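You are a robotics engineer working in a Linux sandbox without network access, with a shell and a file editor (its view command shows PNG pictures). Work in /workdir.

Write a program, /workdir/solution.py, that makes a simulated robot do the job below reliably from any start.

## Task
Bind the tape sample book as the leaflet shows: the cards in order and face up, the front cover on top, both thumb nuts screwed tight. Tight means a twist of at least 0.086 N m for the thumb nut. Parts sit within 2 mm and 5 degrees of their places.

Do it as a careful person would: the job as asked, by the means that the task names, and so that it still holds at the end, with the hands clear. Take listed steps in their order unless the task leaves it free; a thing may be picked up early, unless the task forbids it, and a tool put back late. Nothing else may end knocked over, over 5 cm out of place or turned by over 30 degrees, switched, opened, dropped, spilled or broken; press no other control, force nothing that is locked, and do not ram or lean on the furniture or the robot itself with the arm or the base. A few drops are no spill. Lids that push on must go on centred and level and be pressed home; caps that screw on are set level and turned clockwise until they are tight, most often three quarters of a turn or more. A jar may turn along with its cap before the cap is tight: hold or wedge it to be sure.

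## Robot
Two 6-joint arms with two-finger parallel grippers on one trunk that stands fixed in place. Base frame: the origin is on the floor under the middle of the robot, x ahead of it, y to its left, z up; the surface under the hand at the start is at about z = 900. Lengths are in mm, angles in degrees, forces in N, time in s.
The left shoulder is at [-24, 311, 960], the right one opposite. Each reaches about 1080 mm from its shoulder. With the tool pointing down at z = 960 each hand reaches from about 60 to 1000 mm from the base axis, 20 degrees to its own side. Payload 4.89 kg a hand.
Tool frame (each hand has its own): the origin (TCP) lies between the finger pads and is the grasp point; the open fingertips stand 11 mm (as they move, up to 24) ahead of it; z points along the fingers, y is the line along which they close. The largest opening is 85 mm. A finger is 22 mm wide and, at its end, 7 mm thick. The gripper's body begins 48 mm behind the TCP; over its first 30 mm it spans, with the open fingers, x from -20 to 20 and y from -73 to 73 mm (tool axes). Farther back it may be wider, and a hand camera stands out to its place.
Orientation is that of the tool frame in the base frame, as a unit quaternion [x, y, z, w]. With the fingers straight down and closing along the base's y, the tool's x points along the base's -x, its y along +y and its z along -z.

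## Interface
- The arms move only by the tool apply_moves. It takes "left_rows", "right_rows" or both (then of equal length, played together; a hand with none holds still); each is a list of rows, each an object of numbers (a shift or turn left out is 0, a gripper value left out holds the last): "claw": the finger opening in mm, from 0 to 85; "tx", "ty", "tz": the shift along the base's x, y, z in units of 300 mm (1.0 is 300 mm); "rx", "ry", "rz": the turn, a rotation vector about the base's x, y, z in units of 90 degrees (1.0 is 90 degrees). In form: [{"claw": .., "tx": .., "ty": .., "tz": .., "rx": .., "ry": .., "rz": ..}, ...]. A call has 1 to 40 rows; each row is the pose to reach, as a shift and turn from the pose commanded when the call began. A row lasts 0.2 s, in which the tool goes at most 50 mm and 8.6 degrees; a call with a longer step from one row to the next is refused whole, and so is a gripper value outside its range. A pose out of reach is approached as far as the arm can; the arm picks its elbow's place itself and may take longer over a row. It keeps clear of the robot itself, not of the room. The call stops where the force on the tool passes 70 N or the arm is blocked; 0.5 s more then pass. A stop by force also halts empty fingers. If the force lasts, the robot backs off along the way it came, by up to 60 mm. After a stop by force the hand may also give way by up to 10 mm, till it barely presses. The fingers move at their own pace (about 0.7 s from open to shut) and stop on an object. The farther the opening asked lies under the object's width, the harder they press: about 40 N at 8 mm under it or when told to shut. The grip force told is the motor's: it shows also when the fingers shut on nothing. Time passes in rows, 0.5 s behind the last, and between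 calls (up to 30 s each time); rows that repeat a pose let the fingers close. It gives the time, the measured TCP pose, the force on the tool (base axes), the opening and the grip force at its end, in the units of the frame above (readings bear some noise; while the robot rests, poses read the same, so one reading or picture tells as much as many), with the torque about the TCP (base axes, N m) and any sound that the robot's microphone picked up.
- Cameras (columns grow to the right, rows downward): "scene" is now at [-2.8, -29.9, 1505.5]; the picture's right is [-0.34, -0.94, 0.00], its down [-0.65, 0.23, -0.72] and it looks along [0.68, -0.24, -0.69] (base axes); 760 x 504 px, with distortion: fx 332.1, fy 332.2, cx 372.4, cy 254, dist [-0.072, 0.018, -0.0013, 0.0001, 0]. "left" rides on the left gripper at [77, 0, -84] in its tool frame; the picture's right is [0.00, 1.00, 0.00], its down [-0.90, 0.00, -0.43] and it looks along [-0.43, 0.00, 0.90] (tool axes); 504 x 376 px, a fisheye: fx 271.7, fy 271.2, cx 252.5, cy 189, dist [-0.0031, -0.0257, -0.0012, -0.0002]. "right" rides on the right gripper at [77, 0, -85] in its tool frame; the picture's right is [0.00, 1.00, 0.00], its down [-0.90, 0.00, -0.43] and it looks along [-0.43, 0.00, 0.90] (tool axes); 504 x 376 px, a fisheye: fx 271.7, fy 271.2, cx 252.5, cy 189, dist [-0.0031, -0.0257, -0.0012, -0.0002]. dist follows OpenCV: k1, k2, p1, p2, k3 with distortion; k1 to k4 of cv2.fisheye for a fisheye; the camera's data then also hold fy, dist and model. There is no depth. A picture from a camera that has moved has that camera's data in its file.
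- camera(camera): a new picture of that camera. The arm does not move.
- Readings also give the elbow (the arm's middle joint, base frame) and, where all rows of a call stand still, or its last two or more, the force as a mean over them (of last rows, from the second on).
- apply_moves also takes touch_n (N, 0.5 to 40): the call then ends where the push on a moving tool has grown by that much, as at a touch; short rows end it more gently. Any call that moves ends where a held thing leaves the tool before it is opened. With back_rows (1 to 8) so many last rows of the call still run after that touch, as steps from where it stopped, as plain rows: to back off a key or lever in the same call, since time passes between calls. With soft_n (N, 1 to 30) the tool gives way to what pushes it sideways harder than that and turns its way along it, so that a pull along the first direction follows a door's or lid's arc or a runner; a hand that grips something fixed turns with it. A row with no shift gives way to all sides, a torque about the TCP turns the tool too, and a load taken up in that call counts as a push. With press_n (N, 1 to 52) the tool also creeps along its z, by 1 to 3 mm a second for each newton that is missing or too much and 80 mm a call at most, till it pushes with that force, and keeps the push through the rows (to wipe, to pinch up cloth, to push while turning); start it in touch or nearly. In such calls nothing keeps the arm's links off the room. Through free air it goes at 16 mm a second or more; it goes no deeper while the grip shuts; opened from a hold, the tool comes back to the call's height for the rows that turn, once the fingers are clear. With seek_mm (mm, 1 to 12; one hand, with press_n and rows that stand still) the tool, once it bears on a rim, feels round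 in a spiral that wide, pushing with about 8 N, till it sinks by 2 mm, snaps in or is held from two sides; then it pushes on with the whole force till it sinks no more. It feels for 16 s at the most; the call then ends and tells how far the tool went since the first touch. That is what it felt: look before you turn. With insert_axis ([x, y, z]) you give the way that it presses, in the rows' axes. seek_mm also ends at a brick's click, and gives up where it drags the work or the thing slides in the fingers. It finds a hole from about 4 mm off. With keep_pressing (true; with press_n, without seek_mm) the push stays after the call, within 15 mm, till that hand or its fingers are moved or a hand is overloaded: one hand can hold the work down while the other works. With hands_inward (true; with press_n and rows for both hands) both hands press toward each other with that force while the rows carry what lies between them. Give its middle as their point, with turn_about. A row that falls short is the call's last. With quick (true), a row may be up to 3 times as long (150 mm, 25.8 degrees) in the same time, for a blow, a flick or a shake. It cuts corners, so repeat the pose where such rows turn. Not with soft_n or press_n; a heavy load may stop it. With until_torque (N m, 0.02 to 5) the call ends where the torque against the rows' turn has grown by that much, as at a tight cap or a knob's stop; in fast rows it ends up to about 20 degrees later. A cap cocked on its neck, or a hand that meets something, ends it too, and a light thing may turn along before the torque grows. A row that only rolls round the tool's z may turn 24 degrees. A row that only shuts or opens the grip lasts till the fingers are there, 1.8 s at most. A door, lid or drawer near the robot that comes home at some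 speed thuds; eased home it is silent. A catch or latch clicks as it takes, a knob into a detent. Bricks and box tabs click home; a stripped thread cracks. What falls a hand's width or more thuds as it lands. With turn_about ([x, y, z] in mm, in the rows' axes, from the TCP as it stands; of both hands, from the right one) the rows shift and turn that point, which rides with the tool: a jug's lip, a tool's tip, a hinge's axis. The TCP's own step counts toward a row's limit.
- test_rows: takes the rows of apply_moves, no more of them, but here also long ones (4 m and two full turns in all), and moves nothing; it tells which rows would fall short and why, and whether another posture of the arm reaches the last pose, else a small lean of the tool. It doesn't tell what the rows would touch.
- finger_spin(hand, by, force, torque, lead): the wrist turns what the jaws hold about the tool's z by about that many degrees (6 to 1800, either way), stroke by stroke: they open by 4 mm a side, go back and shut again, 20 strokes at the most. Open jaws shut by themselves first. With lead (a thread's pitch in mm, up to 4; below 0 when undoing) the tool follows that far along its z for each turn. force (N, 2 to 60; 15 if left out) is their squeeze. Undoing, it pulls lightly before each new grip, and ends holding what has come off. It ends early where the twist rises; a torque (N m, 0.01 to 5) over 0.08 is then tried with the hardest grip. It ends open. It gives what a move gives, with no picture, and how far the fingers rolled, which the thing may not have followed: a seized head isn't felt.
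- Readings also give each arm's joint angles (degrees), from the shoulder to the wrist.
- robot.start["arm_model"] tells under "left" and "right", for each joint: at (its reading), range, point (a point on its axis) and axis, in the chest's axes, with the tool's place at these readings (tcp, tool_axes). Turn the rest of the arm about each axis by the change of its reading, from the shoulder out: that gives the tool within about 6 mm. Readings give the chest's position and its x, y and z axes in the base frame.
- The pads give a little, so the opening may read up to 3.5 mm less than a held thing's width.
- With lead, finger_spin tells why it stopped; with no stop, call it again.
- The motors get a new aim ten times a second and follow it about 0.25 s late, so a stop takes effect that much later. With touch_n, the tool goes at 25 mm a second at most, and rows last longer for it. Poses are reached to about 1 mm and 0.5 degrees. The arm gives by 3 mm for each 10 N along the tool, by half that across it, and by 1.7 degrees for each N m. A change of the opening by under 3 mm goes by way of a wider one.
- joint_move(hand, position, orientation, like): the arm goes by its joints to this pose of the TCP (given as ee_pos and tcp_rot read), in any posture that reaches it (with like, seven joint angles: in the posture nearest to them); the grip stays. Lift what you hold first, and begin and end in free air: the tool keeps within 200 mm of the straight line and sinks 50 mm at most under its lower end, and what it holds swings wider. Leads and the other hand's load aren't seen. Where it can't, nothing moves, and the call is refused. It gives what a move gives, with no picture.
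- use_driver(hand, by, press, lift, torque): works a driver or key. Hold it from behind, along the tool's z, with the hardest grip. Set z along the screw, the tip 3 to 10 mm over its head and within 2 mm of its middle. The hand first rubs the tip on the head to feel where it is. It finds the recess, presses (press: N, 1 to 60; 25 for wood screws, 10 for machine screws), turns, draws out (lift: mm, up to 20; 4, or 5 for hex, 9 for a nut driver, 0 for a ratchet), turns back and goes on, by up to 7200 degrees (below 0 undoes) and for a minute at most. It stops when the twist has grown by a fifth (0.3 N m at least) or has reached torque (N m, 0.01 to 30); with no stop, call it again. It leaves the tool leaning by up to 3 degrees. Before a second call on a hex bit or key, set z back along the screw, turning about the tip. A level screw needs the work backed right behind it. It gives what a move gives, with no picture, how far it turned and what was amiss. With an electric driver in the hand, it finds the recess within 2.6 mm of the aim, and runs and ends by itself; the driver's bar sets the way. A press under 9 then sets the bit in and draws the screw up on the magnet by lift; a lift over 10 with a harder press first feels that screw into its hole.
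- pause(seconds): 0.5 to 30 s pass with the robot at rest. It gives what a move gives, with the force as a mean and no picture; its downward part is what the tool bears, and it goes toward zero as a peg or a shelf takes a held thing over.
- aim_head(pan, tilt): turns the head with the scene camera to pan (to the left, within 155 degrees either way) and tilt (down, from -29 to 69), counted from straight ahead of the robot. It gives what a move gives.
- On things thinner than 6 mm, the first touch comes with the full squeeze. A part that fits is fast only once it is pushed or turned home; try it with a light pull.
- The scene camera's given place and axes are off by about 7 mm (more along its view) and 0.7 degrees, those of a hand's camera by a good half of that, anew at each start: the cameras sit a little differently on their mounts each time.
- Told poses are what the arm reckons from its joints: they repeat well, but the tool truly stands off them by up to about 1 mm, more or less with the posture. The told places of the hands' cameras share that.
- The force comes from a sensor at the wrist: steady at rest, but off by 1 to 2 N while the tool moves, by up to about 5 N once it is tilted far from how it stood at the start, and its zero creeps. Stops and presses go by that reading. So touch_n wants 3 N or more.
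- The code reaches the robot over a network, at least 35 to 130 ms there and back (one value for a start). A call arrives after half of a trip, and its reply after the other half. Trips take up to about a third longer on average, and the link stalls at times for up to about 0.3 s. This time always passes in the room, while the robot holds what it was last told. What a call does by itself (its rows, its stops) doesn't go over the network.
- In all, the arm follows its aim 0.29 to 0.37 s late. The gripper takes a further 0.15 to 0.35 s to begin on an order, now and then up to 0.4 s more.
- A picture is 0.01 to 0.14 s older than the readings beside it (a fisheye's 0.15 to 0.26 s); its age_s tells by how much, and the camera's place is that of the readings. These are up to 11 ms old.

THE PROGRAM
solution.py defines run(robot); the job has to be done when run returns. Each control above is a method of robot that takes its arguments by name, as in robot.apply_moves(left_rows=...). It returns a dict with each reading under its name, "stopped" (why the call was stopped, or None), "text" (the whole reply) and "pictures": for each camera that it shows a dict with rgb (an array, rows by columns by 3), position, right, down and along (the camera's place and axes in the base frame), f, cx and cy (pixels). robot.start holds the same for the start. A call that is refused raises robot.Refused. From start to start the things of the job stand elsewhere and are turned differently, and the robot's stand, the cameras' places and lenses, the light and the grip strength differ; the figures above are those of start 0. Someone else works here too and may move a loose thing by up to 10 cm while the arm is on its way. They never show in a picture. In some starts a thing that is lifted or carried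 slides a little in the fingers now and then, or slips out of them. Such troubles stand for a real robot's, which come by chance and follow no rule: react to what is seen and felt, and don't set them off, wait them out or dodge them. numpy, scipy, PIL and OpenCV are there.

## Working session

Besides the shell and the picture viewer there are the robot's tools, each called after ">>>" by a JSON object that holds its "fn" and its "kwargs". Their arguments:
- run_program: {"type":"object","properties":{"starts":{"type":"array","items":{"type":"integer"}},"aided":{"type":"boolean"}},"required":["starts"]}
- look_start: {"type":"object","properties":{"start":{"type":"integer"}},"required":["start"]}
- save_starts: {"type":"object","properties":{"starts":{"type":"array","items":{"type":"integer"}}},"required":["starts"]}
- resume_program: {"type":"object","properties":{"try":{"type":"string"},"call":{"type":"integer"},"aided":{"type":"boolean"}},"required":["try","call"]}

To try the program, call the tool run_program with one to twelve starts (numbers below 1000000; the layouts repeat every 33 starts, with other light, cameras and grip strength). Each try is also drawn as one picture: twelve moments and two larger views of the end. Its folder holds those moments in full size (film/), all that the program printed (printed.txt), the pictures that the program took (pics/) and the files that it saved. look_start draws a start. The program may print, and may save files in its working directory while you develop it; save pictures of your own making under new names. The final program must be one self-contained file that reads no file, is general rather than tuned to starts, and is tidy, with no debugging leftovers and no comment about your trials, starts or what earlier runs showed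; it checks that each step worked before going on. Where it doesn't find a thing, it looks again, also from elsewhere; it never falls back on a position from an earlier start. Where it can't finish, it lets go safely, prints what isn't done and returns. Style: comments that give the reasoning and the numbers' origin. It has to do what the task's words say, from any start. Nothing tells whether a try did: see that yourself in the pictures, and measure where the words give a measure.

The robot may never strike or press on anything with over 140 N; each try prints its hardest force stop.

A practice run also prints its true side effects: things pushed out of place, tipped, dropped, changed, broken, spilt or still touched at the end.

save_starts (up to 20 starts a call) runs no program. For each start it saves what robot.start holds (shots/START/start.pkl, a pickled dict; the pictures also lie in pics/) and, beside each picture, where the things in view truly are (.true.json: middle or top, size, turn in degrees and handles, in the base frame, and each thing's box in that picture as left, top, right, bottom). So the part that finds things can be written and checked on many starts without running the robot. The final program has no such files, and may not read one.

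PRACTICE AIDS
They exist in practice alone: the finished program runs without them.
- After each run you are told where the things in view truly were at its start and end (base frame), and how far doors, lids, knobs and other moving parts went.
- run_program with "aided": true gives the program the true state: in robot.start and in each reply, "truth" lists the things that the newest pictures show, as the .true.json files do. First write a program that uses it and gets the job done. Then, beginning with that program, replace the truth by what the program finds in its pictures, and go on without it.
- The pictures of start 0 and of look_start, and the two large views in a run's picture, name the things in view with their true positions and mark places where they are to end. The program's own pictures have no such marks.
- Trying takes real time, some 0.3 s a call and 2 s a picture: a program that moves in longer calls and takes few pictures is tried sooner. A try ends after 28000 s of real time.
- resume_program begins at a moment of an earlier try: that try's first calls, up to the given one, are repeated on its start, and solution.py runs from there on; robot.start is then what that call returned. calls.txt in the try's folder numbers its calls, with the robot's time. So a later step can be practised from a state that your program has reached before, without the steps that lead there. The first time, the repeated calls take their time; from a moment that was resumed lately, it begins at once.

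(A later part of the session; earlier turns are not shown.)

```bash
cd /workdir; cat src/20_vision.py
```

```text
# --------------------------------------------------------------------------
# Pictures
# --------------------------------------------------------------------------
# Colours as (log R/G, log B/G) less the same of the table's wood. Taken so, they
# stay within about 0.1 whatever the light, the shadows and the colour cast.
HUES = {"wood": (0.0, 0.0), "grey": (-0.25, 0.50), "red": (0.80, 0.38), "orange": (0.38, -0.23),
        "yellow": (0.0, -0.58), "green": (-0.75, -0.19), "purple": (0.13, 1.08),
        "pink": (0.31, 0.59), "blue": (-0.51, 0.99), "navy": (-0.39, 0.77)}
HUE_SPREAD = 0.13
# Both covers and the blue card count as one colour; their print tells them apart.
BLUISH = ("back", "front", "blue")


def tone_table(strength):
    """The camera squeezes highlights, which pales them; this table undoes that."""
    value = np.arange(256) / 255.0
    linear = np.where(value < 0.04045, value / 12.92, ((value + 0.055) / 1.055) ** 2.4)
    return ((linear / (1.0 - strength * linear) + 0.004) ** (1 / 2.2)).astype(np.float32)


# At 0.7 shade scales all channels alike; at 0.4 the blur of an edge is even on both sides.
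HUE_TONE, EDGE_TONE = tone_table(0.7), tone_table(0.4)
CLIPPED = np.log(HUE_TONE[254])


def hue_of(logs):
    return logs[..., [0, 2]] - logs[..., [1]]


def sample(image, pixels):
    pixels = pixels.astype(np.float32)
    rows = pixels.reshape(-1, pixels.shape[-2], 2)
    values = cv2.remap(image, rows[..., 0], rows[..., 1], cv2.INTER_LINEAR)
    return values.reshape(pixels.shape[:-1] + image.shape[2:])


class Optics:
    """What all pictures of the hand camera share: the error of its told place (shift, turn)
    and lens (focal length and bend in percent, centre in pixels), and the wood's hue."""

    def __init__(self):
        self.error = np.zeros(10)
        self.wood = None


class View:
    """One picture of the hand camera, with the tool's pose and opening at that moment."""

    def __init__(self, picture, tool, opening, optics):
        axes = np.array([picture["right"], picture["down"], picture["along"]], float).T
        # The picture's own position stands about 1 mm off the TCP's readings, which the moves
        # go by. So the camera is placed from the TCP, at its told mount (camera axes here).
        self.told = pose(tool[:3, 3] + axes @ (0.0, -33.2, -109.1), Rotation.from_matrix(axes).as_matrix())
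        self.focal = np.array([picture["f"], picture["fy"]], float)
        self.centre = np.array([picture["cx"], picture["cy"]], float)
        self.dist = np.array(picture["dist"], float)
        self.tool, self.opening, self.optics = tool, opening, optics
        rgb = np.asarray(picture["rgb"], np.uint8)
        smooth, self.mixing = (cv2.GaussianBlur(tone[rgb], (0, 0), 0.7) for tone in (HUE_TONE, EDGE_TONE))
        self.logs = np.minimum(np.log(smooth), CLIPPED)
        self.free = self._free_of_hand()
        self.blown = float((rgb[..., 1] >= 252)[self.free > 0].mean())
        self._chances = None

    def eye(self):
        return (self.told @ nudge(self.optics.error))[:3, 3]

    def project(self, points, error=None):
        """Pixels of points in the base frame, by OpenCV's fisheye model."""
        error = self.optics.error if error is None else error
        camera = self.told @ nudge(error)
        seen = (points - camera[:3, 3]) @ camera[:3, :3]
        radius = np.hypot(seen[..., 0], seen[..., 1]) + 1e-9
        angle = np.arctan2(radius, seen[..., 2])
        square, k = angle ** 2, self.dist
        bent = angle * (1 + square * (k[0] + error[7] / 100 + square * (k[1] + square * (k[2] + square * k[3]))))
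        focal = self.focal * (1 + error[6] / 100)
        return seen[..., :2] * (bent / radius)[..., None] * focal + self.centre + error[8:10]

    def _free_of_hand(self):
        """1 where the picture shows the room, 0 on the gripper and outside the lens circle."""
        height, width = self.logs.shape[:2]
        free = np.zeros((height, width), np.uint8)
        cv2.circle(free, tuple(int(c) for c in self.centre), 262, 1, -1)
        free[:2], free[-2:], free[:, :2], free[:, -2:] = 0, 0, 0, 0
        half, tip = self.opening / 2, finger_reach(self.opening)
        # Each part is the hull of its sections (half size in x, y from, y to, z), tool axes.
        parts = [[(10, y, y + 10, -48), (24, y, y + 10, -80)] for y in range(-40, 40, 10)]
        for side in (-1, 1):
            knuckle = (14, side * (half - 1), side * (half + 32), tip - 42)
            parts.append([(11, side * half, side * (half + 8), tip), (11, side * half, side * (half + 14), tip - 38)])
            parts.append([knuckle, (20, side * (half - 1), side * (half + 8), tip - 46), (20, side * 11, side * 50, -56)])
        hand = np.zeros_like(free)
        for sections in parts:
            corners = [(sign * x, y, z) for x, *ys, z in sections for y in ys for sign in (-1, 1)]
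            pixels = self.project(place(self.tool, corners)).round().astype(np.int32)
            cv2.fillConvexPoly(hand, cv2.convexHull(pixels), 1)
        free[cv2.dilate(hand, np.ones((11, 11), np.uint8)) > 0] = 0
        return free.astype(np.float32)

    def without(self, rim):
        """This view, less what the points of rim enclose (a thing in the hand)."""
        hidden = np.zeros(self.free.shape, np.uint8)
        cv2.fillConvexPoly(hidden, cv2.convexHull(self.project(rim).round().astype(np.int32)), 1)
        other = copy.copy(self)
        other.free = self.free * (cv2.dilate(hidden, np.ones((9, 9), np.uint8)) == 0)
        return other

    def shows(self, points):
        return sample(self.free, self.project(points)) > 0.99

    def off(self, colour):
        """For each pixel, how far its hue is off this colour's, and by how much that colour's strongest
        channel would overflow there. Its weakest one, the last to clip, tells the brightness."""
        shares = np.insert(self.optics.wood + HUES[colour], 1, 0.0).astype(np.float32)
        expected = self.logs[..., [shares.argmin()]] + (shares - shares.min())
        return hue_of(self.logs - np.minimum(expected, CLIPPED)), np.maximum(expected[..., shares.argmax()] - CLIPPED, 0)

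    def chance(self, colour):
        """For each pixel, how likely it has this colour (or that of this sheet)."""
        if self._chances is None:
            # The wood is the brightest thing about, so it may well be blown out where nothing else is.
            cost = np.stack([(off ** 2).sum(-1) / HUE_SPREAD ** 2 + (overflow / (0.6 if name == "wood" else 0.28)) ** 2
                             for name in HUES for off, overflow in [self.off(name)]]) / 2
            odds = np.exp(cost.min(0) - cost)
            self._chances = dict(zip(HUES, odds / odds.sum(0)))
            self._chances["bluish"] = self._chances["blue"] + self._chances["navy"]
        return self._chances["bluish" if colour in BLUISH else colour]


def wood_hue(views):
    """The commonest warm hue in a strip under the hand, of pixels that are neither dark nor clipped."""
    logs = np.concatenate([view.logs[:, 200:305][view.free[:, 200:305] > 0] for view in views])
    hues = hue_of(logs[(logs[:, 0] > np.log(HUE_TONE[140])) & (logs[:, 0] < np.log(HUE_TONE[251]))])
    hues = hues[hues[:, 1] < -0.25]
    mode = np.median(hues, axis=0)
    for radius in (0.3, 0.2, 0.15):
        mode = np.median(hues[np.linalg.norm(hues - mode, axis=1) < radius], axis=0)
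    return mode


def from_above(views, layer, points):
    """layer(view) drawn onto a level grid of points and averaged over the views, the steepest counting most."""
    total, weight = np.zeros(points.shape[:2], np.float32), np.zeros(points.shape[:2], np.float32)
    for view in views:
        pixels = view.project(points)
        ray = view.eye() - points
        steepness = np.clip(ray[..., 2] / np.linalg.norm(ray, axis=-1), 0, 1)
        share = (sample(view.free, pixels) * steepness ** 4).astype(np.float32)
        total += share * sample(layer(view), pixels)
        weight += share
    return total / np.maximum(weight, 1e-4)


# --------------------------------------------------------------------------
# Finding sheets: a template gives the rough place, the outline the exact one.
# --------------------------------------------------------------------------
def rough_sheets(views, name, window, z, count):
    """The best few places for a sheet of this colour at height z, within
    window = (x from, x to, y from, y to). The spine's side is still open."""
    step, rim = 2.5, 90.0
    xs, ys = np.arange(window[0] - rim, window[1] + rim, step), np.arange(window[2] - rim, window[3] + rim, step)
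    colour = from_above(views, lambda view: view.chance(name), grid(xs, ys, z))
    cell = grid(np.arange(-rim, rim + 1, step), np.arange(-rim, rim + 1, step))
    best, best_yaw = np.full(colour.shape, -1.0, np.float32), np.zeros(colour.shape)
    for yaw in np.arange(0.0, 180.0, 5.0):
        local = np.abs(cell @ turn("z", yaw))
        outside = np.maximum(local[..., 0] - HALF_LENGTH, local[..., 1] - HALF_WIDTH)
        # The print pales the middle of a sheet, so its border counts most.
        inner = np.where(outside < -7, 0.3, 1.0) * (outside < 0)
        around = (outside > 2) & (outside < 10)
        score = cv2.filter2D(colour, -1, (inner / inner.sum() - around / around.sum()).astype(np.float32))
        best_yaw[score > best] = yaw
        best = np.maximum(best, score)
    margin = int(rim / step)
    best[:margin], best[-margin:], best[:, :margin], best[:, -margin:] = -1, -1, -1, -1
    found = []
    while len(found) < count and best.max() > 0.15:
        row, column = np.unravel_index(best.argmax(), best.shape)
        found.append(lying(xs[column], ys[row], z, best_yaw[row, column]))
        cv2.circle(best, (int(column), int(row)), int(40 / step), -1.0, -1)
    return found


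def outline(name):
    """Points on a sheet's top edge and their outward normals, clear of corners and tab."""
    points = []
    for x in np.arange(-69.0, 70.0, 3.0):
        points.append((x, HALF_WIDTH, 0, 0, 1, 0))
        if abs(x - TAB_X.get(name, 999)) > TAB_HALF + 3:
            points.append((x, -HALF_WIDTH, 0, 0, -1, 0))
    for y, side in itertools.product(np.arange(-21.0, 22.0, 2.0), (-1, 1)):
        points.append((side * HALF_LENGTH, y, 0, side, 0, 0))
    points = np.array(points, float)
    return points[:, :3], points[:, 3:]


class Edges:
    """Where one view shows the outline of a sheet that lies about at frame (within reach mm)."""

    def __init__(self, view, name, frame, reach):
        points, normals = outline(name)
        pixels = view.project(place(frame, points))
        along = view.project(place(frame, points + np.cross(normals, (0, 0, 1)))) - pixels
        along /= np.linalg.norm(along, axis=1, keepdims=True)
        across = along[:, ::-1] * (1, -1)
        scale = ((view.project(place(frame, points + normals)) - pixels) * across).sum(1)
        across *= np.sign(scale)[:, None]
        # A side face in view is a dimmer strip of the same colour. It moves the edge
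        # outward by about a third of its width and makes it less sure.
        side = np.maximum(((view.project(place(frame, points - (0, 0, THICK[name]))) - pixels) * across).sum(1), 0)
        points[side > 0, 2] = -THICK[name] / 3
        pixels += across * side[:, None] / 3

        def profile(image, offsets):
            lines = pixels[:, None] + offsets[..., None] * across[:, None]
            return sum(sample(image, lines + shift * along[:, None]) for shift in (-1, 0, 1)) / 3

        # First, to a pixel or so: where the sheet's colour ends.
        limit = np.maximum(np.abs(scale) * reach, 2.0)
        offsets = np.arange(-np.ceil(limit.max()), np.ceil(limit.max()) + 0.1, 0.5)
        inside, outside = (sum(profile(view.chance(name), offsets + sign * d) for d in (1, 2, 3)) / 3 for sign in (-1, 1))
        step = np.where(np.abs(offsets) <= limit[:, None], inside - outside, 0)
        rough = offsets[step.argmax(1)][:, None]
        near = np.arange(-4.0, 4.1, 0.5)
        self.visible = int((profile(view.free, near[None]) > 0.99).all(1).sum())
        found = (step.max(1) > 0.3) & (profile(view.free, rough + near) > 0.99).all(1)

        # Then exactly: mix the channels so that what lies beyond the edge cancels, lit or
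        # shaded. What is left is the sheet alone, and its steepest fall is the edge.
        light = profile(view.mixing, rough + near).astype(float)
        own, beyond = light[:, near <= -2.5].mean(1), light[:, near >= 2]
        clutter = np.einsum("nsi,nsj->nij", beyond, beyond) / beyond.shape[1]
        clutter += (0.05 * np.linalg.norm(own, axis=1) + 0.003)[:, None, None] ** 2 * np.eye(3)
        mix = np.linalg.solve(clutter, own[..., None])[..., 0]
        sheet = np.einsum("nsi,ni->ns", light, mix) / ((own * mix).sum(1, keepdims=True) + 1e-9)
        fall = sheet[:, :-2] - sheet[:, 2:]
        best = fall[:, 2:-2].argmax(1) + 2
        left, middle, right = (fall[np.arange(len(fall)), best + i] for i in (-1, 0, 1))
        found &= (middle >= np.maximum(left, right)) & (middle > 0.12)
        offset = rough[:, 0] + near[best + 1] + 0.25 * (left - right) / np.minimum(left - 2 * middle + right, -1e-9)
        self.view, self.points, self.normals, self.across = view, points[found], normals[found], across[found]
        self.pixels = (pixels + offset[:, None] * across)[found]
        self.trust = 1 / np.hypot(1.0, 0.7 * side[found])

    def misses(self, frame, swell, error=None):
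        """Pixels by which the outline of a sheet at frame misses these edges, weighted by
        trust. Blur makes a sheet look larger or smaller all round, by swell pixels."""
        miss = self.view.project(place(frame, self.points), error) - self.pixels
        return ((miss * self.across).sum(1) + swell) * self.trust


class Fit:
    """A sheet's pose fitted to its outline in some views. slack tells how far its height (mm)
    and tilt (degrees) may be expected to differ from the guess, reach how far off the guess is."""

    def __init__(self, views, name, guess, slack=(10.0, 8.0), reach=5.0):
        self.name, self.frame = name, guess
        spread = np.array([30.0, 30.0, slack[0], slack[1], slack[1], 15.0, 0.15])
        values = np.zeros(7)
        for search in (reach, reach * 0.6, reach * 0.3, 1.0):
            self.edges = [Edges(view, name, self.frame, search) for view in views]
            soft = max(0.4, search / 3)

            def residuals(v):
                miss = np.concatenate([edges.misses(guess @ nudge(v), v[6]) for edges in self.edges])
                # Cauchy's loss keeps false edges from pulling; half a pixel is the noise.
                return np.r_[np.sign(miss) * soft * np.sqrt(np.log1p((miss / soft) ** 2)) / 0.5, v / spread]

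            values = least_squares(residuals, values, max_nfev=15).x
            self.frame = guess @ nudge(values)
        close = [np.abs(edges.misses(self.frame, values[6])) < 1.0 for edges in self.edges]
        normals = np.concatenate([edges.normals[c] for edges, c in zip(self.edges, close)])
        self.share = len(normals) / max(1, sum(edges.visible for edges in self.edges))
        self.sides = [int((normals @ n > 0.5).sum()) for n in ((1, 0, 0), (-1, 0, 0), (0, 1, 0), (0, -1, 0))]
        # Most of what is in view must agree. Three sides fix the place; with all four, it is this sheet whole.
        self.good = self.share > 0.55 and min(max(self.sides[:2]), *self.sides[2:]) >= 4
        self.whole = self.good and min(self.sides) >= 4


def print_contrast(view, layer, frame, xs):
    """By how much layer is higher near a sheet's fore-edge than near its spine, over these xs.
    The print lies off the middle, so it shows thus only on the right face, rightly turned."""
    fore, spine = (place(frame, grid(xs, side * np.arange(12.0, 19.0, 2.0))) for side in (-1, 1))
    steps = sample(layer, view.project(fore)).mean(0) - sample(layer, view.project(spine)).mean(0)
    steps = steps[view.shows(fore).all(0) & view.shows(spine).all(0)]
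    return float(np.median(steps)) if len(steps) >= 4 else np.nan


def tab_evidence(view, name, frame):
    """How likely the place of this card's index tab has the card's colour; a half if it is hidden."""
    points = place(frame, grid(TAB_X[name] + np.arange(-5.0, 5.1, 2.5), -HALF_WIDTH - np.arange(2.5, 5.0)))
    return float(sample(view.chance(name), view.project(points)).mean()) if view.shows(points).all() else 0.5


def post_evidence(view, frame):
    """The share of the posts' length that differs from what lies beside it in the picture."""
    hits = []
    for foot in place(frame, POSTS):
        axis = np.array([(foot[0], foot[1], z) for z in np.arange(TABLE_Z + 8, POST_TOP, 2.0)])
        aside = np.cross(foot - view.eye(), (0, 0, 1))
        aside *= 5.5 / (np.linalg.norm(aside) + 1e-9)
        middle, left, right = (sample(view.logs, view.project(axis + s * aside)) for s in (0, -1, 1))
        odd = np.minimum(np.linalg.norm(middle - left, axis=1), np.linalg.norm(middle - right, axis=1))
        hits.extend(odd[view.shows(axis)] > 0.2)
    return float(np.mean(hits)) if hits else 0.0


HALF_TURN = pose(axes=turn("z", 180))


def identify(view, name, frame):
    """frame turned so that its y points to the spine, if the sheet there is this one, face up."""
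    lightness = view.logs.min(axis=2)
    paleness = lightness - view.logs.max(axis=2)        # which shade doesn't change
    middle, ends = np.arange(-35.0, 36.0, 2.5), np.r_[-66.0:-53.0:2.0, 54.0:67.0:2.0]
    for side in (frame, frame @ HALF_TURN):
        light = print_contrast(view, lightness, side, middle)
        # The front cover's white label (a contrast of 1 and more) leaves its ends bare.
        label = light - print_contrast(view, lightness, side, ends)
        if name == "front":
            matches = light > 0.7 and label > 0.5
        elif name == "back":
            # It is plain (a contrast within 0.1) and bears the posts.
            matches = abs(light) < 0.25 and post_evidence(view, side) > max(0.6, post_evidence(view, side @ HALF_TURN) + 0.25)
        else:
            # A card's print pales it by 0.08 (pink) and more, all along.
            matches = (print_contrast(view, paleness, side, middle) > 0.04 and tab_evidence(view, name, side) > 0.35
                       and (name != "blue" or label < 0.4))
        if matches:
            return side
    return None


# A sheet that has fallen may lean on a rail, the book or the posts: its tilts about x and y, degrees.
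LEANS = [(0, 0, 0), (20, 0, 0), (-20, 0, 0), (0, 12, 0), (0, -12, 0), (45, 0, 0), (-45, 0, 0)]


def find_sheet(views, name, window, heights, leans=LEANS[:1]):
    """The pose of this sheet within window, lying face up at about one of the heights, or None."""
    guesses = [guess for z in heights for guess in rough_sheets(views, name, window, z, 4 if name in BLUISH else 2)]
    for lean, guess in itertools.product(leans, guesses):
        # The view that shows most of the sheet, and most steeply, is the one to trust.
        rim = place(guess, outline(name)[0])
        ranked = sorted(views, key=lambda v: np.linalg.norm(v.eye() - guess[:3, 3]) / (v.shows(rim).mean() + 0.01) ** 3)
        for view in ranked[:2]:
            fit = Fit([view], name, guess @ nudge(np.r_[0.0, 0.0, 0.0, lean]), reach=10.0 if any(lean) else 7.0)
            frame = identify(view, name, fit.frame) if fit.whole else None
            if frame is not None:
                fit = Fit([view], name, frame, reach=2.0)
                if fit.whole:
                    return fit.frame
    return None


def calibrate(optics, views, sheets):
    """Sets the camera's error from views of sheets (name: rough pose) that lie still and level.
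    Turning the hand between views shows where the camera sits about the tool's axis; the
    sheets' known size and height give the rest. Returns the mean miss in pixels."""
    sightings = []
    for (name, frame), view in itertools.product(sheets.items(), views):
        if view.shows(place(frame, outline(name)[0])).mean() > 0.7:
            fit = Fit([view], name, frame, slack=(4.0, 1.0), reach=9.0)
            if fit.whole:
                sightings.append((list(sheets).index(name), fit.edges[0]))
    frames = list(sheets.values())
    # Expected errors: the mount's as told, the lens's a guess. Each sheet may shift and turn.
    spread = np.r_[4, 4, 4, 0.4, 0.4, 0.4, 0.4, 0.2, 1, 1, np.tile([20, 20, 0.2, 5, 0.5], len(frames))]

    def misses(values):
        moved = [(f @ lying(*v[:4]), v[4]) for f, v in zip(frames, values[10:].reshape(-1, 5))]
        return np.concatenate([edges.misses(*moved[i], values[:10]) for i, edges in sightings])

    if len(sightings) < 4:
        return np.inf
    values = np.r_[optics.error, np.zeros(5 * len(frames))]
    for soft in (3.0, 0.5):
        # Neighbouring edge points err together, so they count as if their noise were 2 pixels.
        values = least_squares(lambda v: np.r_[misses(v), 2.0 * v / spread], values, loss="soft_l1", f_scale=soft,
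                               x_scale=spread, max_nfev=25).x
    optics.error = values[:10]
    return float(np.abs(misses(values)).mean())


def find_leaflet(views, window):
    """The line (y, x from, x to) on which the leaflet stands to the right of the parts, or None.
    Its white lower margin is the first long run of paper met from the left."""
    step = 4.0
    xs, ys = np.arange(window[0], window[1], step), np.arange(window[3], window[2] - 150, -step)
    paper = from_above(views, lambda view: view.chance("grey"), grid(xs, ys, TABLE_Z))
    # It may stand a few degrees askew, so look through a band 24 mm deep.
    paper = cv2.dilate((paper > 0.6).astype(np.uint8), np.ones((6, 5), np.uint8), anchor=(2, 0))
    for y, row in zip(ys, paper):
        runs = np.flatnonzero(np.diff(np.r_[0, row, 0])).reshape(-1, 2)
        for first, last in runs:
            if (last - first) * step > 350:
                return y - 12.0, xs[first], xs[last - 1]
    return None


# --------------------------------------------------------------------------
# Finding nuts. A nut's frame lies in the middle of its underside, z up.
# --------------------------------------------------------------------------
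CIRCLE = np.array([turn("z", angle)[:, 0] for angle in range(0, 360, 6)])
NUT_HEAD = np.vstack([NUT_RADIUS * CIRCLE + (0, 0, z) for z in (COLLAR_HEIGHT, NUT_HEIGHT)])
NUT_COLLAR = np.vstack([COLLAR_RADIUS * CIRCLE + (0, 0, z) for z in (0, COLLAR_HEIGHT)])


def nut_points(frame):
    return place(frame, np.vstack([NUT_HEAD[::5], NUT_COLLAR[::5]]))


def brass(view):
    """Brass is a deeper yellow than the wood, by 0.2 to 0.6 on this scale."""
    off, _ = view.off("wood")
    return 0.5 * off[..., 0] - off[..., 1]


def rough_nuts(views, window, z):
    """Places within window where a disc of a nut's size stands out on the table or the cover
    (at height z), the clearest first."""
    def layer(view):
        # A glare turns the top white, so on the table any hue counts that is not the wood's.
        return np.clip((np.abs(brass(view)) if z == TABLE_Z else brass(view)) / 0.3, 0, 1)

    step = 1.5
    points = grid(np.arange(window[0], window[1], step), np.arange(window[2], window[3], step), z + 9.0)
    radius = np.linalg.norm(grid(np.arange(-21.0, 22.0, step), np.arange(-21.0, 22.0, step)), axis=-1)
    disc, ring = radius < NUT_RADIUS - 2, (radius > NUT_RADIUS + 5) & (radius < NUT_RADIUS + 11)
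    score = cv2.filter2D(from_above(views, layer, points), -1, (disc / disc.sum() - ring / ring.sum()).astype(np.float32))
    found = []
    while len(found) < 40 and score.max() > 0.2:
        row, column = np.unravel_index(score.argmax(), score.shape)
        found.append(lying(*points[row, column, :2], z, 0.0))
        cv2.circle(score, (int(column), int(row)), int(16 / step), -1.0, -1)
    return found


class NutFit:
    """A nut's place fitted to its head's silhouette in one view. Its height and tilt stay as guessed."""

    def __init__(self, view, guess, reach):
        normals, image, self.frame = CIRCLE[:, :2], brass(view), guess
        for search in (reach, reach / 2, 1.2, 1.2):
            # The silhouette's point for each direction in the picture is the farthest of both rims.
            pixels = view.project(place(self.frame, NUT_HEAD))
            pixels = pixels[(normals @ pixels.T).argmax(1)]
            middle, *moved = view.project(place(self.frame, (0, 0, NUT_HEIGHT / 2)) + np.eye(3, k=-1))
            per_mm = (np.array(moved) - middle).T
            limit = search * np.linalg.norm(per_mm, axis=0).mean()
            offsets = np.arange(-limit, limit + 0.01, 0.25)

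            def profile(layer, shift):
                return sample(layer, pixels[:, None] + (offsets + shift)[:, None] * normals[:, None])

            fall = profile(image, -1.0) + profile(image, -2.0) - profile(image, 1.0) - profile(image, 2.0)
            shown = sample(view.free, pixels[None])[0] > 0.99
            fall *= profile(view.free, 2.0) > 0.99
            offset, found = offsets[fall.argmax(1)], shown & (fall.max(1) > 0.12)
            # Unknowns: the shift in x and y, and the swell by blur (pixels, hardly one).
            rows = np.column_stack([normals @ per_mm, np.ones(len(normals))])
            values = least_squares(lambda v: np.r_[(rows @ v - offset)[found], v * (0.02, 0.02, 3.0)], np.zeros(3),
                                   loss="cauchy", f_scale=max(0.6, limit / 4)).x
            self.frame = shifted(self.frame, *values[:2])
        agree = found & (np.abs(rows @ values - offset) < 1.2)
        self.share = agree.sum() / max(shown.sum(), 1)
        self.good = agree.sum() >= 12 and self.share > 0.6


def is_upright(view, nut):
    """In a slanting view the closed top of a standing nut is smooth: its lightness strays from an
    even slope by 0.01. The hole, the collar or the knurls make that 0.07 and more."""
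    spots = np.vstack([radius * CIRCLE[::2] for radius in np.arange(0.5, 5.0, 0.75)])
    lightness = sample(view.logs[..., 1], view.project(place(nut, spots + (0, 0, NUT_HEIGHT)))[None])[0]
    slope = np.column_stack([spots[:, :2], np.ones(len(spots))])
    return (lightness - slope @ np.linalg.lstsq(slope, lightness, rcond=None)[0]).std() < 0.035


def fallen_nut(views, guess):
    """The pose of a nut that has fallen over near guess, or None. It can rest upside down, on its
    side, or on the rims of head and collar; the silhouette that covers the most brass tells which."""
    middle, half, fine = guess[:3, 3] + (0, 0, NUT_HEIGHT / 2), 60, 4
    shifts = grid(np.arange(-14.0, 14.1, 0.5), np.arange(-14.0, 14.1, 0.5))
    patches = []
    for view in views:
        corner = view.project(middle).round() - half
        pixels = grid(np.arange(2 * half + 1), np.arange(2 * half + 1))[..., :2] + corner
        patch = sample(brass(view), pixels)
        patch /= max(np.percentile(patch[half - 15:half + 16, half - 15:half + 16], 80), 0.15)
        area = (np.linalg.norm(view.eye() - middle) / view.focal[0]) ** 2
        patches.append((corner, (np.clip((patch - 0.35) / 0.2, -1, 1) * sample(view.free, pixels) * area).astype(np.float32)))
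    best, best_score = None, 90.0 * len(views)      # square mm; a whole nut covers about 200
    for tilt, azimuth in [(180, 0), *itertools.product((50, 90), range(0, 360, 10))]:
        axes = turn("z", azimuth) @ turn("y", tilt)
        nut = pose(middle - axes[:, 2] * NUT_HEIGHT / 2, axes)
        nut = shifted(nut, z=guess[2, 3] - nut_points(nut)[:, 2].min())
        score = 0.0
        for view, (corner, patch) in zip(views, patches):
            shape = np.zeros(np.multiply(patch.shape, fine), np.uint8)
            for part in (NUT_HEAD, NUT_COLLAR):
                pixels = (view.project(place(nut, part)) - corner + 0.5) * fine
                cv2.fillConvexPoly(shape, cv2.convexHull(pixels.astype(np.int32)), 1)
            shape = cv2.resize(shape.astype(np.float32), patch.shape, interpolation=cv2.INTER_AREA)
            covered = cv2.filter2D(patch, -1, shape, borderType=cv2.BORDER_CONSTANT)
            score = score + sample(covered, view.project(middle + shifts) - view.project(middle) + half)
        if score.max() > best_score:
            best, best_score = shifted(nut, *shifts[np.unravel_index(score.argmax(), score.shape)]), score.max()
    return best
```

```bash
cd /workdir; cat src/30_arm.py src/40_plan.py
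```

```text
# --------------------------------------------------------------------------
# The arms
# --------------------------------------------------------------------------
DOWN = np.diag([-1.0, 1.0, -1.0])      # fingers down, camera on the robot's side
# From robot.start["arm_model"], for the right arm: the base joint's place, the wrist's offset to
# the left of the arm's plane, upper arm plus forearm, and the two wrist links.
ARM_BASE = np.array([60.0, -420.0, 960.0])
WRIST_OFFSET, ARM_LENGTH, WRIST_LINK, TOOL_LENGTH = 134.0, 817.0, 100.0, 242.0
ROLL_LIMIT = 175.0
FOREARM_RADIUS = 70.0                  # of a ball that holds the housing at the forearm's end
# The shoulder's housing hangs level with the table top. With the base joint turned outward by
# 30 degrees it meets the edge of a table that stands as near as the robot's stand allows.
BASE_LIMIT = -28.0
# Empty fingertips travel at this height: 10 mm over a nut that has just been set on its post.
TRAVEL_Z = POST_TOP + 18.0
NO_POINTS = np.zeros((0, 3))


class Trouble(Exception):
    """A step did not work; the message says why."""


def hand_boxes(opening):
    """One half of the hand (y above 0) as boxes in tool axes, each as two opposite corners:
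    fingertip, finger, knuckle, links, body with wrist, camera."""
    half, tip = opening / 2, finger_reach(opening)
    return np.array([[(-11, half, tip - 15), (11, half + 8, tip)],
                     [(-11, half, tip - 38), (11, half + 14, tip - 15)],
                     [(-20, 0, -78), (20, half + 32, tip - 38)],
                     [(-12, 0, -80), (12, max(half + 32, 62), -40)],
                     [(-40, 0, -290), (40, 40, -78)],
                     [(40, 0, -115), (100, 25, -65)]], float)


@functools.lru_cache(maxsize=64)
def hand_points(opening):
    """Points all over the hand, in tool axes."""
    shares = np.array(list(itertools.product((0, 1), (0, 1), np.linspace(0, 1, 5))))
    points = np.vstack([low + shares * (high - low) for low, high in hand_boxes(opening)])
    return np.vstack([points, points * (1, -1, 1)])


def hand_gap(tool, opening, points):
    """How near the hand at tool comes to any of these points."""
    local = place(inverse(tool), points)[:, None]
    local[..., 1] = np.abs(local[..., 1])
    boxes = hand_boxes(opening)
    outside = np.maximum(np.maximum(boxes[:, 0] - local, local - boxes[:, 1]), 0)
    return np.linalg.norm(outside, axis=-1).min(initial=np.inf)


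def tip_height(tool, opening):
    """The height of the fingers' lowest corner; a finger is 22 mm wide and 7 mm thick."""
    return (tool[2, 3] + finger_reach(opening) * tool[2, 2]
            - 11.0 * abs(tool[2, 0]) - (opening / 2 + 7.0) * abs(tool[2, 1]))


def tips_at(x, y, z, opening, yaw, lean=0.0, azimuth=0.0):
    """The tool's pose with the fingertips over (x, y) and their lowest corner at height z. The hand
    is turned from DOWN by yaw; then its wrist leans towards azimuth."""
    axes = turn("z", azimuth) @ turn("y", lean) @ turn("z", yaw - azimuth) @ DOWN
    tool = pose((x, y, z) - finger_reach(opening) * axes[:, 2], axes)
    return shifted(tool, z=z - tip_height(tool, opening))


class Hand:
    """One arm: where its tool is, where it may go, and its moves."""

    def __init__(self, robot, side):
        self.robot, self.side, self.leaflet = robot, side, None
        self.mirror = np.diag([1.0, 1.0 if side == "right" else -1.0, 1.0, 1.0])
        self.load = NO_POINTS           # points of the thing that it holds, in tool axes
        self._note(robot.start)

    def _note(self, reply, aim=None):
        """Takes the readings and returns why the call stopped. Rows count from the commanded
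        pose (aim), which the tool misses by a chance 0.5 mm; so a reading corrects the aim by
        a quarter only, unless it is far off or the call was stopped."""
        def reading(name):
            return reply[f"{self.side}_{name}"]

        self.tool = pose(reading("ee_pos"), Rotation.from_quat(reading("tcp_rot")).as_matrix())
        self.opening, self.force, self.moment = reading("grip_width"), reading("ft_force"), reading("moment")
        self.aim = self.tool
        if aim is not None and not reply["stopped"]:
            off = inverse(aim) @ self.tool
            shift, swing = off[:3, 3], rotvec(off[:3, :3])
            if np.linalg.norm(shift) < 2.0 and np.linalg.norm(swing) < 1.2:
                self.aim = aim @ nudge(np.r_[shift, swing] / 4)
        return reply["stopped"]

    def tip_z(self):
        return tip_height(self.tool, self.opening)

    # ---- where the arm can go --------------------------------------------
    def posture(self, tool):
        """For a tool pose: the base joint, the roll joint, and where the forearm ends.
        The left arm is worked out as the right one's mirror image."""
        tool = self.mirror @ tool @ self.mirror
        wrist = tool[:3, 3] - TOOL_LENGTH * tool[:3, 2]
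        dx, dy = wrist[:2] - ARM_BASE[:2]
        base = np.arctan2(dy, dx) - np.arcsin(min(1.0, WRIST_OFFSET / np.hypot(dx, dy)))
        left = np.array([-np.sin(base), np.cos(base), 0.0])
        link = np.cross(left, tool[:3, 2])
        link /= np.linalg.norm(link)
        roll = np.arctan2(np.cross(link, tool[:3, 0]) @ tool[:3, 2], link @ tool[:3, 0])
        return np.degrees(base), np.degrees(roll), wrist + WRIST_LINK * link - WRIST_OFFSET * left

    def wrist_points(self, tool):
        """The wrist's middle and the forearm's end."""
        return np.array([place(tool, (0, 0, -TOOL_LENGTH)), self.mirror[:3, :3] @ self.posture(tool)[2]])

    def can_be(self, tool, opening, spare=1.0):
        """Whether the arm reaches tool clear of its limits, the table and the leaflet.
        Plans ask for more to spare than the moves that carry them out."""
        base, roll, forearm = self.posture(tool)
        if (base < BASE_LIMIT - 1 + spare or abs(roll) > ROLL_LIMIT - 1 - 2 * spare
                or np.linalg.norm(forearm - ARM_BASE) > ARM_LENGTH - 4 - 6 * spare
                or forearm[2] - FOREARM_RADIUS < POST_TOP + 10 + 3 * spare):
            return False
        if self.leaflet is None:
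            return True
        # The leaflet's face leans back by 36 degrees.
        y, x_from, x_to = self.leaflet
        points = np.vstack([place(tool, hand_points(opening)), self.mirror[:3, :3] @ forearm])
        before = 0.81 * (points[:, 1] - y) + 0.59 * (points[:, 2] - TABLE_Z)
        beside = np.maximum(x_from - points[:, 0], points[:, 0] - x_to)
        gaps = np.hypot(np.maximum(before, 0), np.maximum(beside, 0))
        return bool(min(gaps.min(), gaps[-1] - FOREARM_RADIUS) > 3 + 3 * spare)

    def way(self, start, goal, step=40.0, swing=7.5):
        """Poses from start to goal, at most step mm and swing degrees apart, easing in and out.
        The roll goes the way that the wrist's stops allow, which may be the long one."""
        cross = np.cross(start[:3, 2], goal[:3, 2])
        lean = cross * np.arcsin(min(1.0, np.linalg.norm(cross))) / (np.linalg.norm(cross) + 1e-12)
        roll = yaw_of((cv2.Rodrigues(lean)[0] @ start[:3, :3]).T @ goal[:3, :3])
        (base0, roll0, _), (base1, roll1, _) = self.posture(start), self.posture(goal)
        by_joints = ((roll1 - base1) - (roll0 - base0)) * self.mirror[1, 1]
        roll = by_joints + wrap(roll - by_joints)
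        shift = goal[:3, 3] - start[:3, 3]
        count = max(np.linalg.norm(shift) / step, np.hypot(np.degrees(np.linalg.norm(lean)), roll) / swing)
        strides = np.ones(max(1, int(np.ceil(count))))
        if len(strides) > 1:
            strides = np.r_[0.5, strides[1:], 0.5]
        return [pose(start[:3, 3] + t * shift, cv2.Rodrigues(t * lean)[0] @ start[:3, :3] @ turn("z", t * roll))
                for t in np.cumsum(strides) / strides.sum()]

    def can_follow(self, frames, opening, spare=1.0):
        rolls = [self.posture(frame)[1] for frame in frames]
        return np.abs(np.diff(rolls)).max(initial=0) < 90 and all(self.can_be(f, opening, spare) for f in frames)

    # ---- moves -----------------------------------------------------------
    def play(self, frames, claw=None, **options):
        """Runs through these tool poses. Returns why it stopped early, or None."""
        # 20 rows turn by 150 degrees at most, so no rotation vector wraps round.
        for first in range(0, len(frames), 20):
            rows, part = [], frames[first:first + 20]
            for frame in part:
                values = np.r_[(frame[:3, 3] - self.aim[:3, 3]) / 300, rotvec(frame[:3, :3] @ self.aim[:3, :3].T) / 90]
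                rows.append(dict(zip(("tx", "ty", "tz", "rx", "ry", "rz"), values.tolist())))
                if claw is not None:
                    rows[-1]["claw"] = float(claw)
            stopped = self._note(self.robot.apply_moves(**{f"{self.side}_rows": rows}, **options), part[-1])
            if stopped:
                return stopped
        return None

    def follow(self, frames, claw=None):
        """Plays poses through free air. It rests at the end, since pictures are 0.25 s old."""
        stopped = self.play(frames + frames[-1:], claw)
        if stopped or np.linalg.norm(self.tool[:3, 3] - frames[-1][:3, 3]) > 14.0:
            raise Trouble(stopped or f"the {self.side} arm fell short")

    def move(self, goal, claw=None, step=40.0, swing=7.5):
        self.follow(self.way(self.aim, goal, step, swing), claw)

    def rise(self, by, step=15.0):
        self.move(shifted(self.aim, z=by), step=step)

    def lower(self, goal, step, force=4.0):
        """Goes down to goal, or until something bears; returns how far above goal it ends.
        The force reading is noisy in motion, so a touch counts when it comes twice at one height."""
        for _ in range(8):
            before = self.tool[2, 3]
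            stopped = self.play(self.way(self.aim, goal, step), touch_n=force)
            if not stopped or before - self.tool[2, 3] < 0.6:
                break
        return self.tool[2, 3] - goal[2, 3]

    def set_claw(self, opening):
        self.play([self.aim] * 2, np.clip(opening, 0.0, 85.0))

    def travel(self, goal, claw=None, step=40.0, height=TRAVEL_Z):
        """Up until the fingertips and their load are at height, across, and down to goal. A large
        turn is made well to the left of the leaflet, and as far left as the shoulder needs."""
        opening = self.opening if claw is None else claw
        swing = np.linalg.norm(rotvec(self.aim[:3, :3].T @ goal[:3, :3]))
        if distance(goal, self.aim) < 4.0 and swing < 4.0:
            return self.move(goal, claw, step=15.0)

        def too_low(tool):
            lowest = place(tool, self.load)[:, 2].min(initial=tip_height(tool, min(opening, self.opening)))
            return max(0.0, height - lowest)

        start, end = (shifted(tool, z=too_low(tool)) for tool in (self.aim, goal))
        routes = [[end]] if swing < 25 else []
        for left, near in itertools.product((0.0, 60.0, 120.0, 180.0), (end, start)):
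            y = near[1, 3] if self.leaflet is None else max(near[1, 3], self.leaflet[0] + 110.0)
            hub = [pose((np.clip(near[0, 3], 450.0, 750.0), y + left, max(start[2, 3], end[2, 3])), tool[:3, :3])
                   for tool in (start, end)]
            lift = max(map(too_low, self.way(*hub)))
            routes.append([shifted(tool, z=lift) for tool in hub] + [end])
        if start[2, 3] > self.aim[2, 3] + 1.0:
            self.move(start, step=15.0)
        for route in routes:
            stops = [self.aim, *route, goal]
            legs = [self.way(a, b, step) for a, b in zip(stops, stops[1:]) if not np.allclose(a, b, atol=1e-6)]
            frames = [frame for leg in legs for frame in leg + leg[-1:]][:-1] or [goal]
            if self.can_follow(frames, opening, spare=0.0):
                return self.follow(frames, claw)
        raise Trouble("there is no clear way for the arm")

    def press(self, depth):
        """Aims this much deeper than the surface that the tool touches; the arm's give makes the force."""
        goal = shifted(self.aim, z=-depth)
        if not self.play(self.way(self.aim, goal, step=2.5) + [goal]):
            self.aim = goal

    def rub(self, shifts, force):
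        """Moves level through these shifts (x, y) while the fingertips keep pressing with force."""
        self.play([shifted(self.aim, *shift) for shift in shifts], press_n=force)
        self.rest()

    def spin(self, degrees, torque):
        """Turns a nut clockwise, following its thread. Returns why it stopped early, or None."""
        return self._note(self.robot.finger_spin(hand=self.side, by=degrees, force=15, torque=torque, lead=NUT_PITCH))

    def rest(self):
        """Stands still for a moment, which gives steady force readings."""
        self._note(self.robot.pause(seconds=0.6), self.aim)


# --------------------------------------------------------------------------
# Plans: how to take hold of things. Obstacles are clouds of points.
# --------------------------------------------------------------------------
CARRY_Z = POST_TOP + 16.0       # of a carried sheet's top face; the fingertips then pass 6 mm over the posts
NUT_OPENING = 32.0              # 7 mm to spare on each side of a nut
NUT_TIPS = 2.5                  # the fingertips hold a nut this far above its underside: by its whole head
FREE_STROKE, HELD_STROKE = 180, 120     # degrees: finger_spin's full stroke, and one that is asked for singly


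def sheet_points(name, frame):
    body = grid(np.linspace(-HALF_LENGTH, HALF_LENGTH, 26), np.linspace(-HALF_WIDTH, HALF_WIDTH, 8)).reshape(-1, 3)
    tab = [(TAB_X[name] + x, -HALF_WIDTH - TAB_OUT, 0) for x in (-TAB_HALF, 0, TAB_HALF) if name in CARDS]
    return place(frame, np.vstack([body, *tab]))


def rail_points(frame):
    """The rest's two rails under a card that lies on it: 10 mm wide, and as long as the cards' spacing."""
    points = place(frame, grid((-57.0, -47.0, 47.0, 57.0), np.linspace(-44.0, 44.0, 12)).reshape(-1, 3))
    points[:, 2] = RAIL_TOP
    return points


def beside(frame, points):
    """How far each point lies outside a sheet at frame (with room for any tab), seen from above."""
    local = place(inverse(levelled(frame, 0.0)), points)[:, :2] + (0.0, TAB_OUT / 2)
    return (np.abs(local) - (HALF_LENGTH, HALF_WIDTH + TAB_OUT / 2)).max(axis=1)


def fingers_fit(tool, opening, obstacles):
    """Whether the hand keeps off the table, and 3 mm aside of the obstacles. Fingertips may
    graze the top of a thing, as they must to pick a card off it."""
    return tip_height(tool, opening) > TABLE_Z - 0.8 and hand_gap(tool, opening, obstacles - (0, 0, 4.0)) > 3.0


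class Grip:
    """The fingers take a sheet by its long edges. flip tells at which end the camera is, pitch
    (degrees) how the hand leans along the sheet, along (mm) where the pads hold it, and under (mm)
    how far they reach under it: the deeper the firmer, if there is room."""

    def __init__(self, name, flip, pitch, along, under):
        axes = turn("y", pitch) @ turn("z", 0 if flip else 180) @ DOWN
        self.along = along
        self.cost = abs(pitch) + abs(along) / 3 + 2 * flip + {7.0: 0, 3.0: 25, 0.5: 60}[under]
        if under == 7.0:
            # The tips must stay over the stack while the holes are 6 mm on the posts.
            under = max(min(under, POST_TOP - 7.2 - LEVEL[name] + THICK[name]), 3.0 + abs(pitch) / 12)
        depth = THICK[name] + under
        # A leaning pad crosses the sheet's edge with one corner; lower is that corner's side.
        lower, slope, sunk = np.sign(pitch) or 1.0, np.tan(np.radians(abs(pitch))), depth - THICK[name] / 2
        half = (min(sunk / (slope + 1e-9), 22.0 * np.cos(np.radians(pitch))) + sunk * slope) / 2
        # The pad must bear on 10 mm of the edge, and clear the index tab or bear squarely on it.
        from_tab = abs(along - TAB_X.get(name, 999))
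        on_tab = from_tab <= max(half - 5.0, 3.0)
        self.sound = half > 5.0 and (on_tab or from_tab >= TAB_HALF + half + 3.0)
        self.cost += 3 * on_tab
        self.width = 2 * HALF_WIDTH + TAB_OUT * on_tab
        self.opening = self.width + 16.0
        corner = np.array([along + lower * (half - sunk * slope), -TAB_OUT / 2 * on_tab, -depth])
        tip = corner - lower * 11.0 * turn("y", pitch)[:, 0]
        self.tool = pose(tip - finger_reach(self.width - 2) * axes[:, 2], axes)      # in the sheet's frame


@functools.lru_cache(maxsize=None)
def grips(name):
    """All sound grips on a sheet, the plainest first."""
    choices = itertools.product((0, 1), range(-36, 37, 3), range(-30, 31, 3), (7.0, 3.0, 0.5))
    return sorted((grip for grip in itertools.starmap(functools.partial(Grip, name), choices) if grip.sound),
                  key=lambda grip: grip.cost)


def usable_grips(hand, choices, frame, obstacles, spare=1.0):
    """Those of choices with which the hand can pick up a sheet at frame."""
    nearby = obstacles[beside(frame, obstacles) < 150.0]
    for grip in choices:
        tool = frame @ grip.tool
        if (tip_height(tool, grip.width) > TABLE_Z - 0.8
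                and hand.can_follow([tool, levelled(frame, CARRY_Z) @ grip.tool], grip.opening, spare)
                and all(fingers_fit(tool, opening, nearby) for opening in (grip.width, grip.opening))):
            yield grip


def serves(hand, grip, name, book, spare=1.0):
    """Whether a sheet in this grip can be brought down on the book."""
    low, high = (at_height(book, z) @ grip.tool for z in (LEVEL[name] + 3.0, CARRY_Z))
    camera_z = place(low, (77.0, 0.0, -85.0))[2]
    return camera_z > RAIL_TOP + 40.0 and hand.can_follow([low, high], grip.opening, spare)


def plan_drag(hand, name, frame, obstacles, table_edge, suits):
    """How shut fingertips, pressing on a sheet, draw it to a place that suits and where it can be
    gripped: the tool's pose at the start, and the sheet's at the end. None if there is no way."""
    underside = sheet_points(name, frame)[:, 2].min() - THICK[name]
    ahead = obstacles[(obstacles[:, 2] > underside + 1.5) & (beside(frame, obstacles) > -1.0)]
    ends = []
    for way, direction in itertools.product((25, 40, 55, 75, 100), range(0, 360, 20)):
        path = [shifted(frame, *(t * way * turn("z", direction)[:2, 0])) for t in np.linspace(0, 1, 6)[1:]]
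        met = ahead[np.any([beside(step, ahead) < 0.0 for step in path], axis=0)]
        below = obstacles[beside(path[-1], obstacles) < 2.0]
        end = levelled(path[-1], below[:, 2].max(initial=TABLE_Z) + THICK[name])
        # Best is a short way to a level bed: bare table, or something under both ends.
        bed = place(inverse(end), below[below[:, 2] > end[2, 3] - THICK[name] - 1.0])[:, 0]
        rocks = len(bed) > 0 and not bed.min() < -20.0 < 20.0 < bed.max()
        if end[2, 3] < POST_TOP and sheet_points(name, end)[:, 1].max() < table_edge and suits(end):
            ends.append((way + 120 * (len(met) > 0) + 3 * len(met) + 70 * rocks, end))
    for _, end in sorted(ends, key=lambda entry: entry[0])[:40]:
        if next(usable_grips(hand, grips(name)[::7], end, obstacles, spare=2.0), None) is None:
            continue
        shift = (end - frame)[:2, 3]
        # A hand that leans to the left reaches nearer to the shoulder and the leaflet.
        for lean, along, yaw in itertools.product((0, 20, 35), (0, -20, 20, -40, 40), (0, 90, -90)):
            tool = tips_at(*place(frame, (along, 0, 0)), 0.0, yaw, lean, 90.0)
            if (hand.can_follow([shifted(tool, z=40.0), tool, shifted(tool, *shift)], 0.0)
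                    and all(fingers_fit(shifted(tool, *(t * shift)), 0.0, obstacles) for t in np.linspace(0, 1, 6))):
                return tool, end
    return None


def plan_slide(hand, book, obstacles, table_edge, suits):
    """The shortest slide of the book to a pose that suits, 8 mm clear of the obstacles:
    the tool's pose at its start and its end, and the book's pose then."""
    shifts = itertools.product(range(-40, 41, 20), range(-20, 161, 20), range(-90, 91, 15))
    for dx, dy, dyaw in sorted(shifts, key=lambda s: np.hypot(s[0], s[1]) + abs(s[2]))[1:]:
        path = [shifted(book @ lying(0, 0, 0, t * dyaw), t * dx, t * dy) for t in np.linspace(0, 1, 9)]
        if (sheet_points("back", path[-1])[:, 1].max() > table_edge
                or any(beside(frame, obstacles).min() < 8.0 for frame in path[2:])):
            continue
        for flip in (180.0, 0.0):
            tools = [tips_at(*frame[:2, 3], TABLE_Z + 0.5, 2 * HALF_WIDTH, yaw_of(frame) + flip) for frame in path]
            if hand.can_follow(tools, 76.0) and fingers_fit(tools[0], 76.0, obstacles) and suits(path[-1]):
                return tools[0], tools[-1], path[-1]
    return None


def plan_nut_shift(hand, nut, obstacles, spots):
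    """How to take a nut that has fallen over or stands hemmed in, and set it down at one of the free
    spots, turned towards upright. Returns both tool poses and the nut's width in the grip, or None.

    Near the table the hand can lean by 30 degrees to its camera's side and by 57 to the other.
    A turn of 72 degrees is enough: the nut then settles from its side onto its foot, or from
    its head onto its side, since its middle of mass tips over at 34 and at 62 degrees."""
    tilt, head, floor = tilt_of(nut), place(nut, (0, 0, 8.0)), nut_points(nut)[:, 2].min()
    azimuths = [bearing(nut[:, 2])] if 10 < tilt < 170 else range(0, 360, 30)
    # Each way: the hand's lean towards the nut's top, its yaw, the turn, and the width.
    ways = [(lean, yaw, min(tilt, lean + (57 if yaw else 30)), 2 * NUT_RADIUS)
            for lean, yaw in ((0, 180), (0, 0), (15, 180), (30, 180), (24, 0), (42, 0))]
    ways = [way for way in ways if way[2] >= min(tilt, 72.0)]
    # Failing these, it is only taken out into the open; one that has rolled against something, by its ends.
    ways += [(0, yaw, 0, 2 * NUT_RADIUS) for yaw in (180, 0)] + [(0, yaw, 0, NUT_HEIGHT) for yaw in (90, -90) if 80 < tilt < 100]
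    for (lean, yaw, swing, width), offset, azimuth in itertools.product(ways, (3, -3, 0, 6, -6), azimuths):
        centre = head if width > NUT_HEIGHT else place(nut, (0, 0, NUT_HEIGHT / 2))
        tool = tips_at(*centre[:2], floor + 0.8, width, azimuth + yaw, lean, azimuth)
        # Slide it level until the nut's centre lies offset mm beside the pads' middle line.
        level = tool[:3, 0] * (1, 1, 0)
        tool = shifted(tool, *(level * (place(inverse(tool), centre)[0] - offset) / (level @ level)))
        if not (place(inverse(tool), centre)[2] < finger_reach(width) + 0.5
                and hand.can_follow([tool, shifted(tool, z=60.0)], width + 15.0)
                and all(fingers_fit(tool, opening, obstacles) for opening in (width, width + 15.0))):
            continue
        for spot, heading in itertools.product(spots, sorted(range(-180, 180, 30), key=abs)):
            down = pose(spot, turn("z", azimuth + heading) @ turn("y", -swing) @ turn("z", -azimuth)) @ shifted(tool, *-centre)
            lowest = nut_points(down @ inverse(tool) @ nut)[:, 2].min()
            drop = lowest - tip_height(down, width)         # by which the fingers would touch first
            down = shifted(down, z=TABLE_Z - lowest + max(drop, 0.0))
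            if (drop < 2.0 and hand.can_follow([down, shifted(down, z=60.0)], width + 15.0, spare=2.0)
                    and fingers_fit(down, width + 15.0, obstacles)):
                return tool, down, width
    return None


def strokes(hand, book, post, stroke):
    """Ways to stand for turning the nut on a post: the hand's first yaw, and its poses over a stroke.
    finger_spin rolls clockwise from there, and up to 15 degrees more where it tightens."""
    x, y, z = place(book, POSTS[post])
    for yaw in sorted(range(-180, 180, 15), key=lambda yaw: abs(yaw - 90)):
        tools = [tips_at(x, y, z + NUT_TIPS, 2 * NUT_RADIUS, yaw - a) for a in range(-15, stroke + 31, 15)]
        if hand.can_follow(tools, NUT_OPENING):
            yield yaw, tools


def holds(right, left, book, post, spare=1.0):
    """Ways to hold the book down while the right hand turns the nut on this post: the pose in which
    the left fingertips press on the cover's far corner, and the right hand's first yaw. The left
    hand leans to the left and turns its slim side to the right one. The wrists must stay 170 mm
    apart, or the robot holds the arm back."""
    nut, other = place(book, POSTS[post]), nut_points(book @ pose(POSTS[1 - post]))
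    corner = place(book, (-np.sign(POSTS[post, 0]) * 60.0, -12.0, 0.0))
    ways = list(strokes(right, book, post, HELD_STROKE)) if corner[1] > nut[1] - 35.0 + 2 * spare else []
    for azimuth, lean in itertools.product((105, 90, 120, 75, 135, 60), (35.0, 40.0)) if ways else ():
        tool = tips_at(*corner, 0.0, bearing(corner + 50.0 * turn("z", azimuth)[:, 0] - nut) + 180.0, lean, azimuth)
        approach = [tool] + [shifted(tool, z=20.0) @ pose((0, 0, -back)) for back in (0, 40, 80, 120)]
        wrists = left.wrist_points(tool)[:, None] - right.wrist_points(ways[0][1][0])
        if (np.linalg.norm(wrists, axis=-1).min() < 168.0 + 2 * spare or wrists[..., 1].min() < 80.0
                or hand_gap(tool, 0.0, other) < 5.0 or not left.can_follow(approach, 0.0, spare)):
            continue
        for yaw, tools in ways:
            swept = np.vstack([place(t, hand_points(NUT_OPENING)) for t in tools])
            if all(hand_gap(t, 0.0, swept) > 12.0 + 2 * spare for t in approach):
                yield tool, yaw
                break
```

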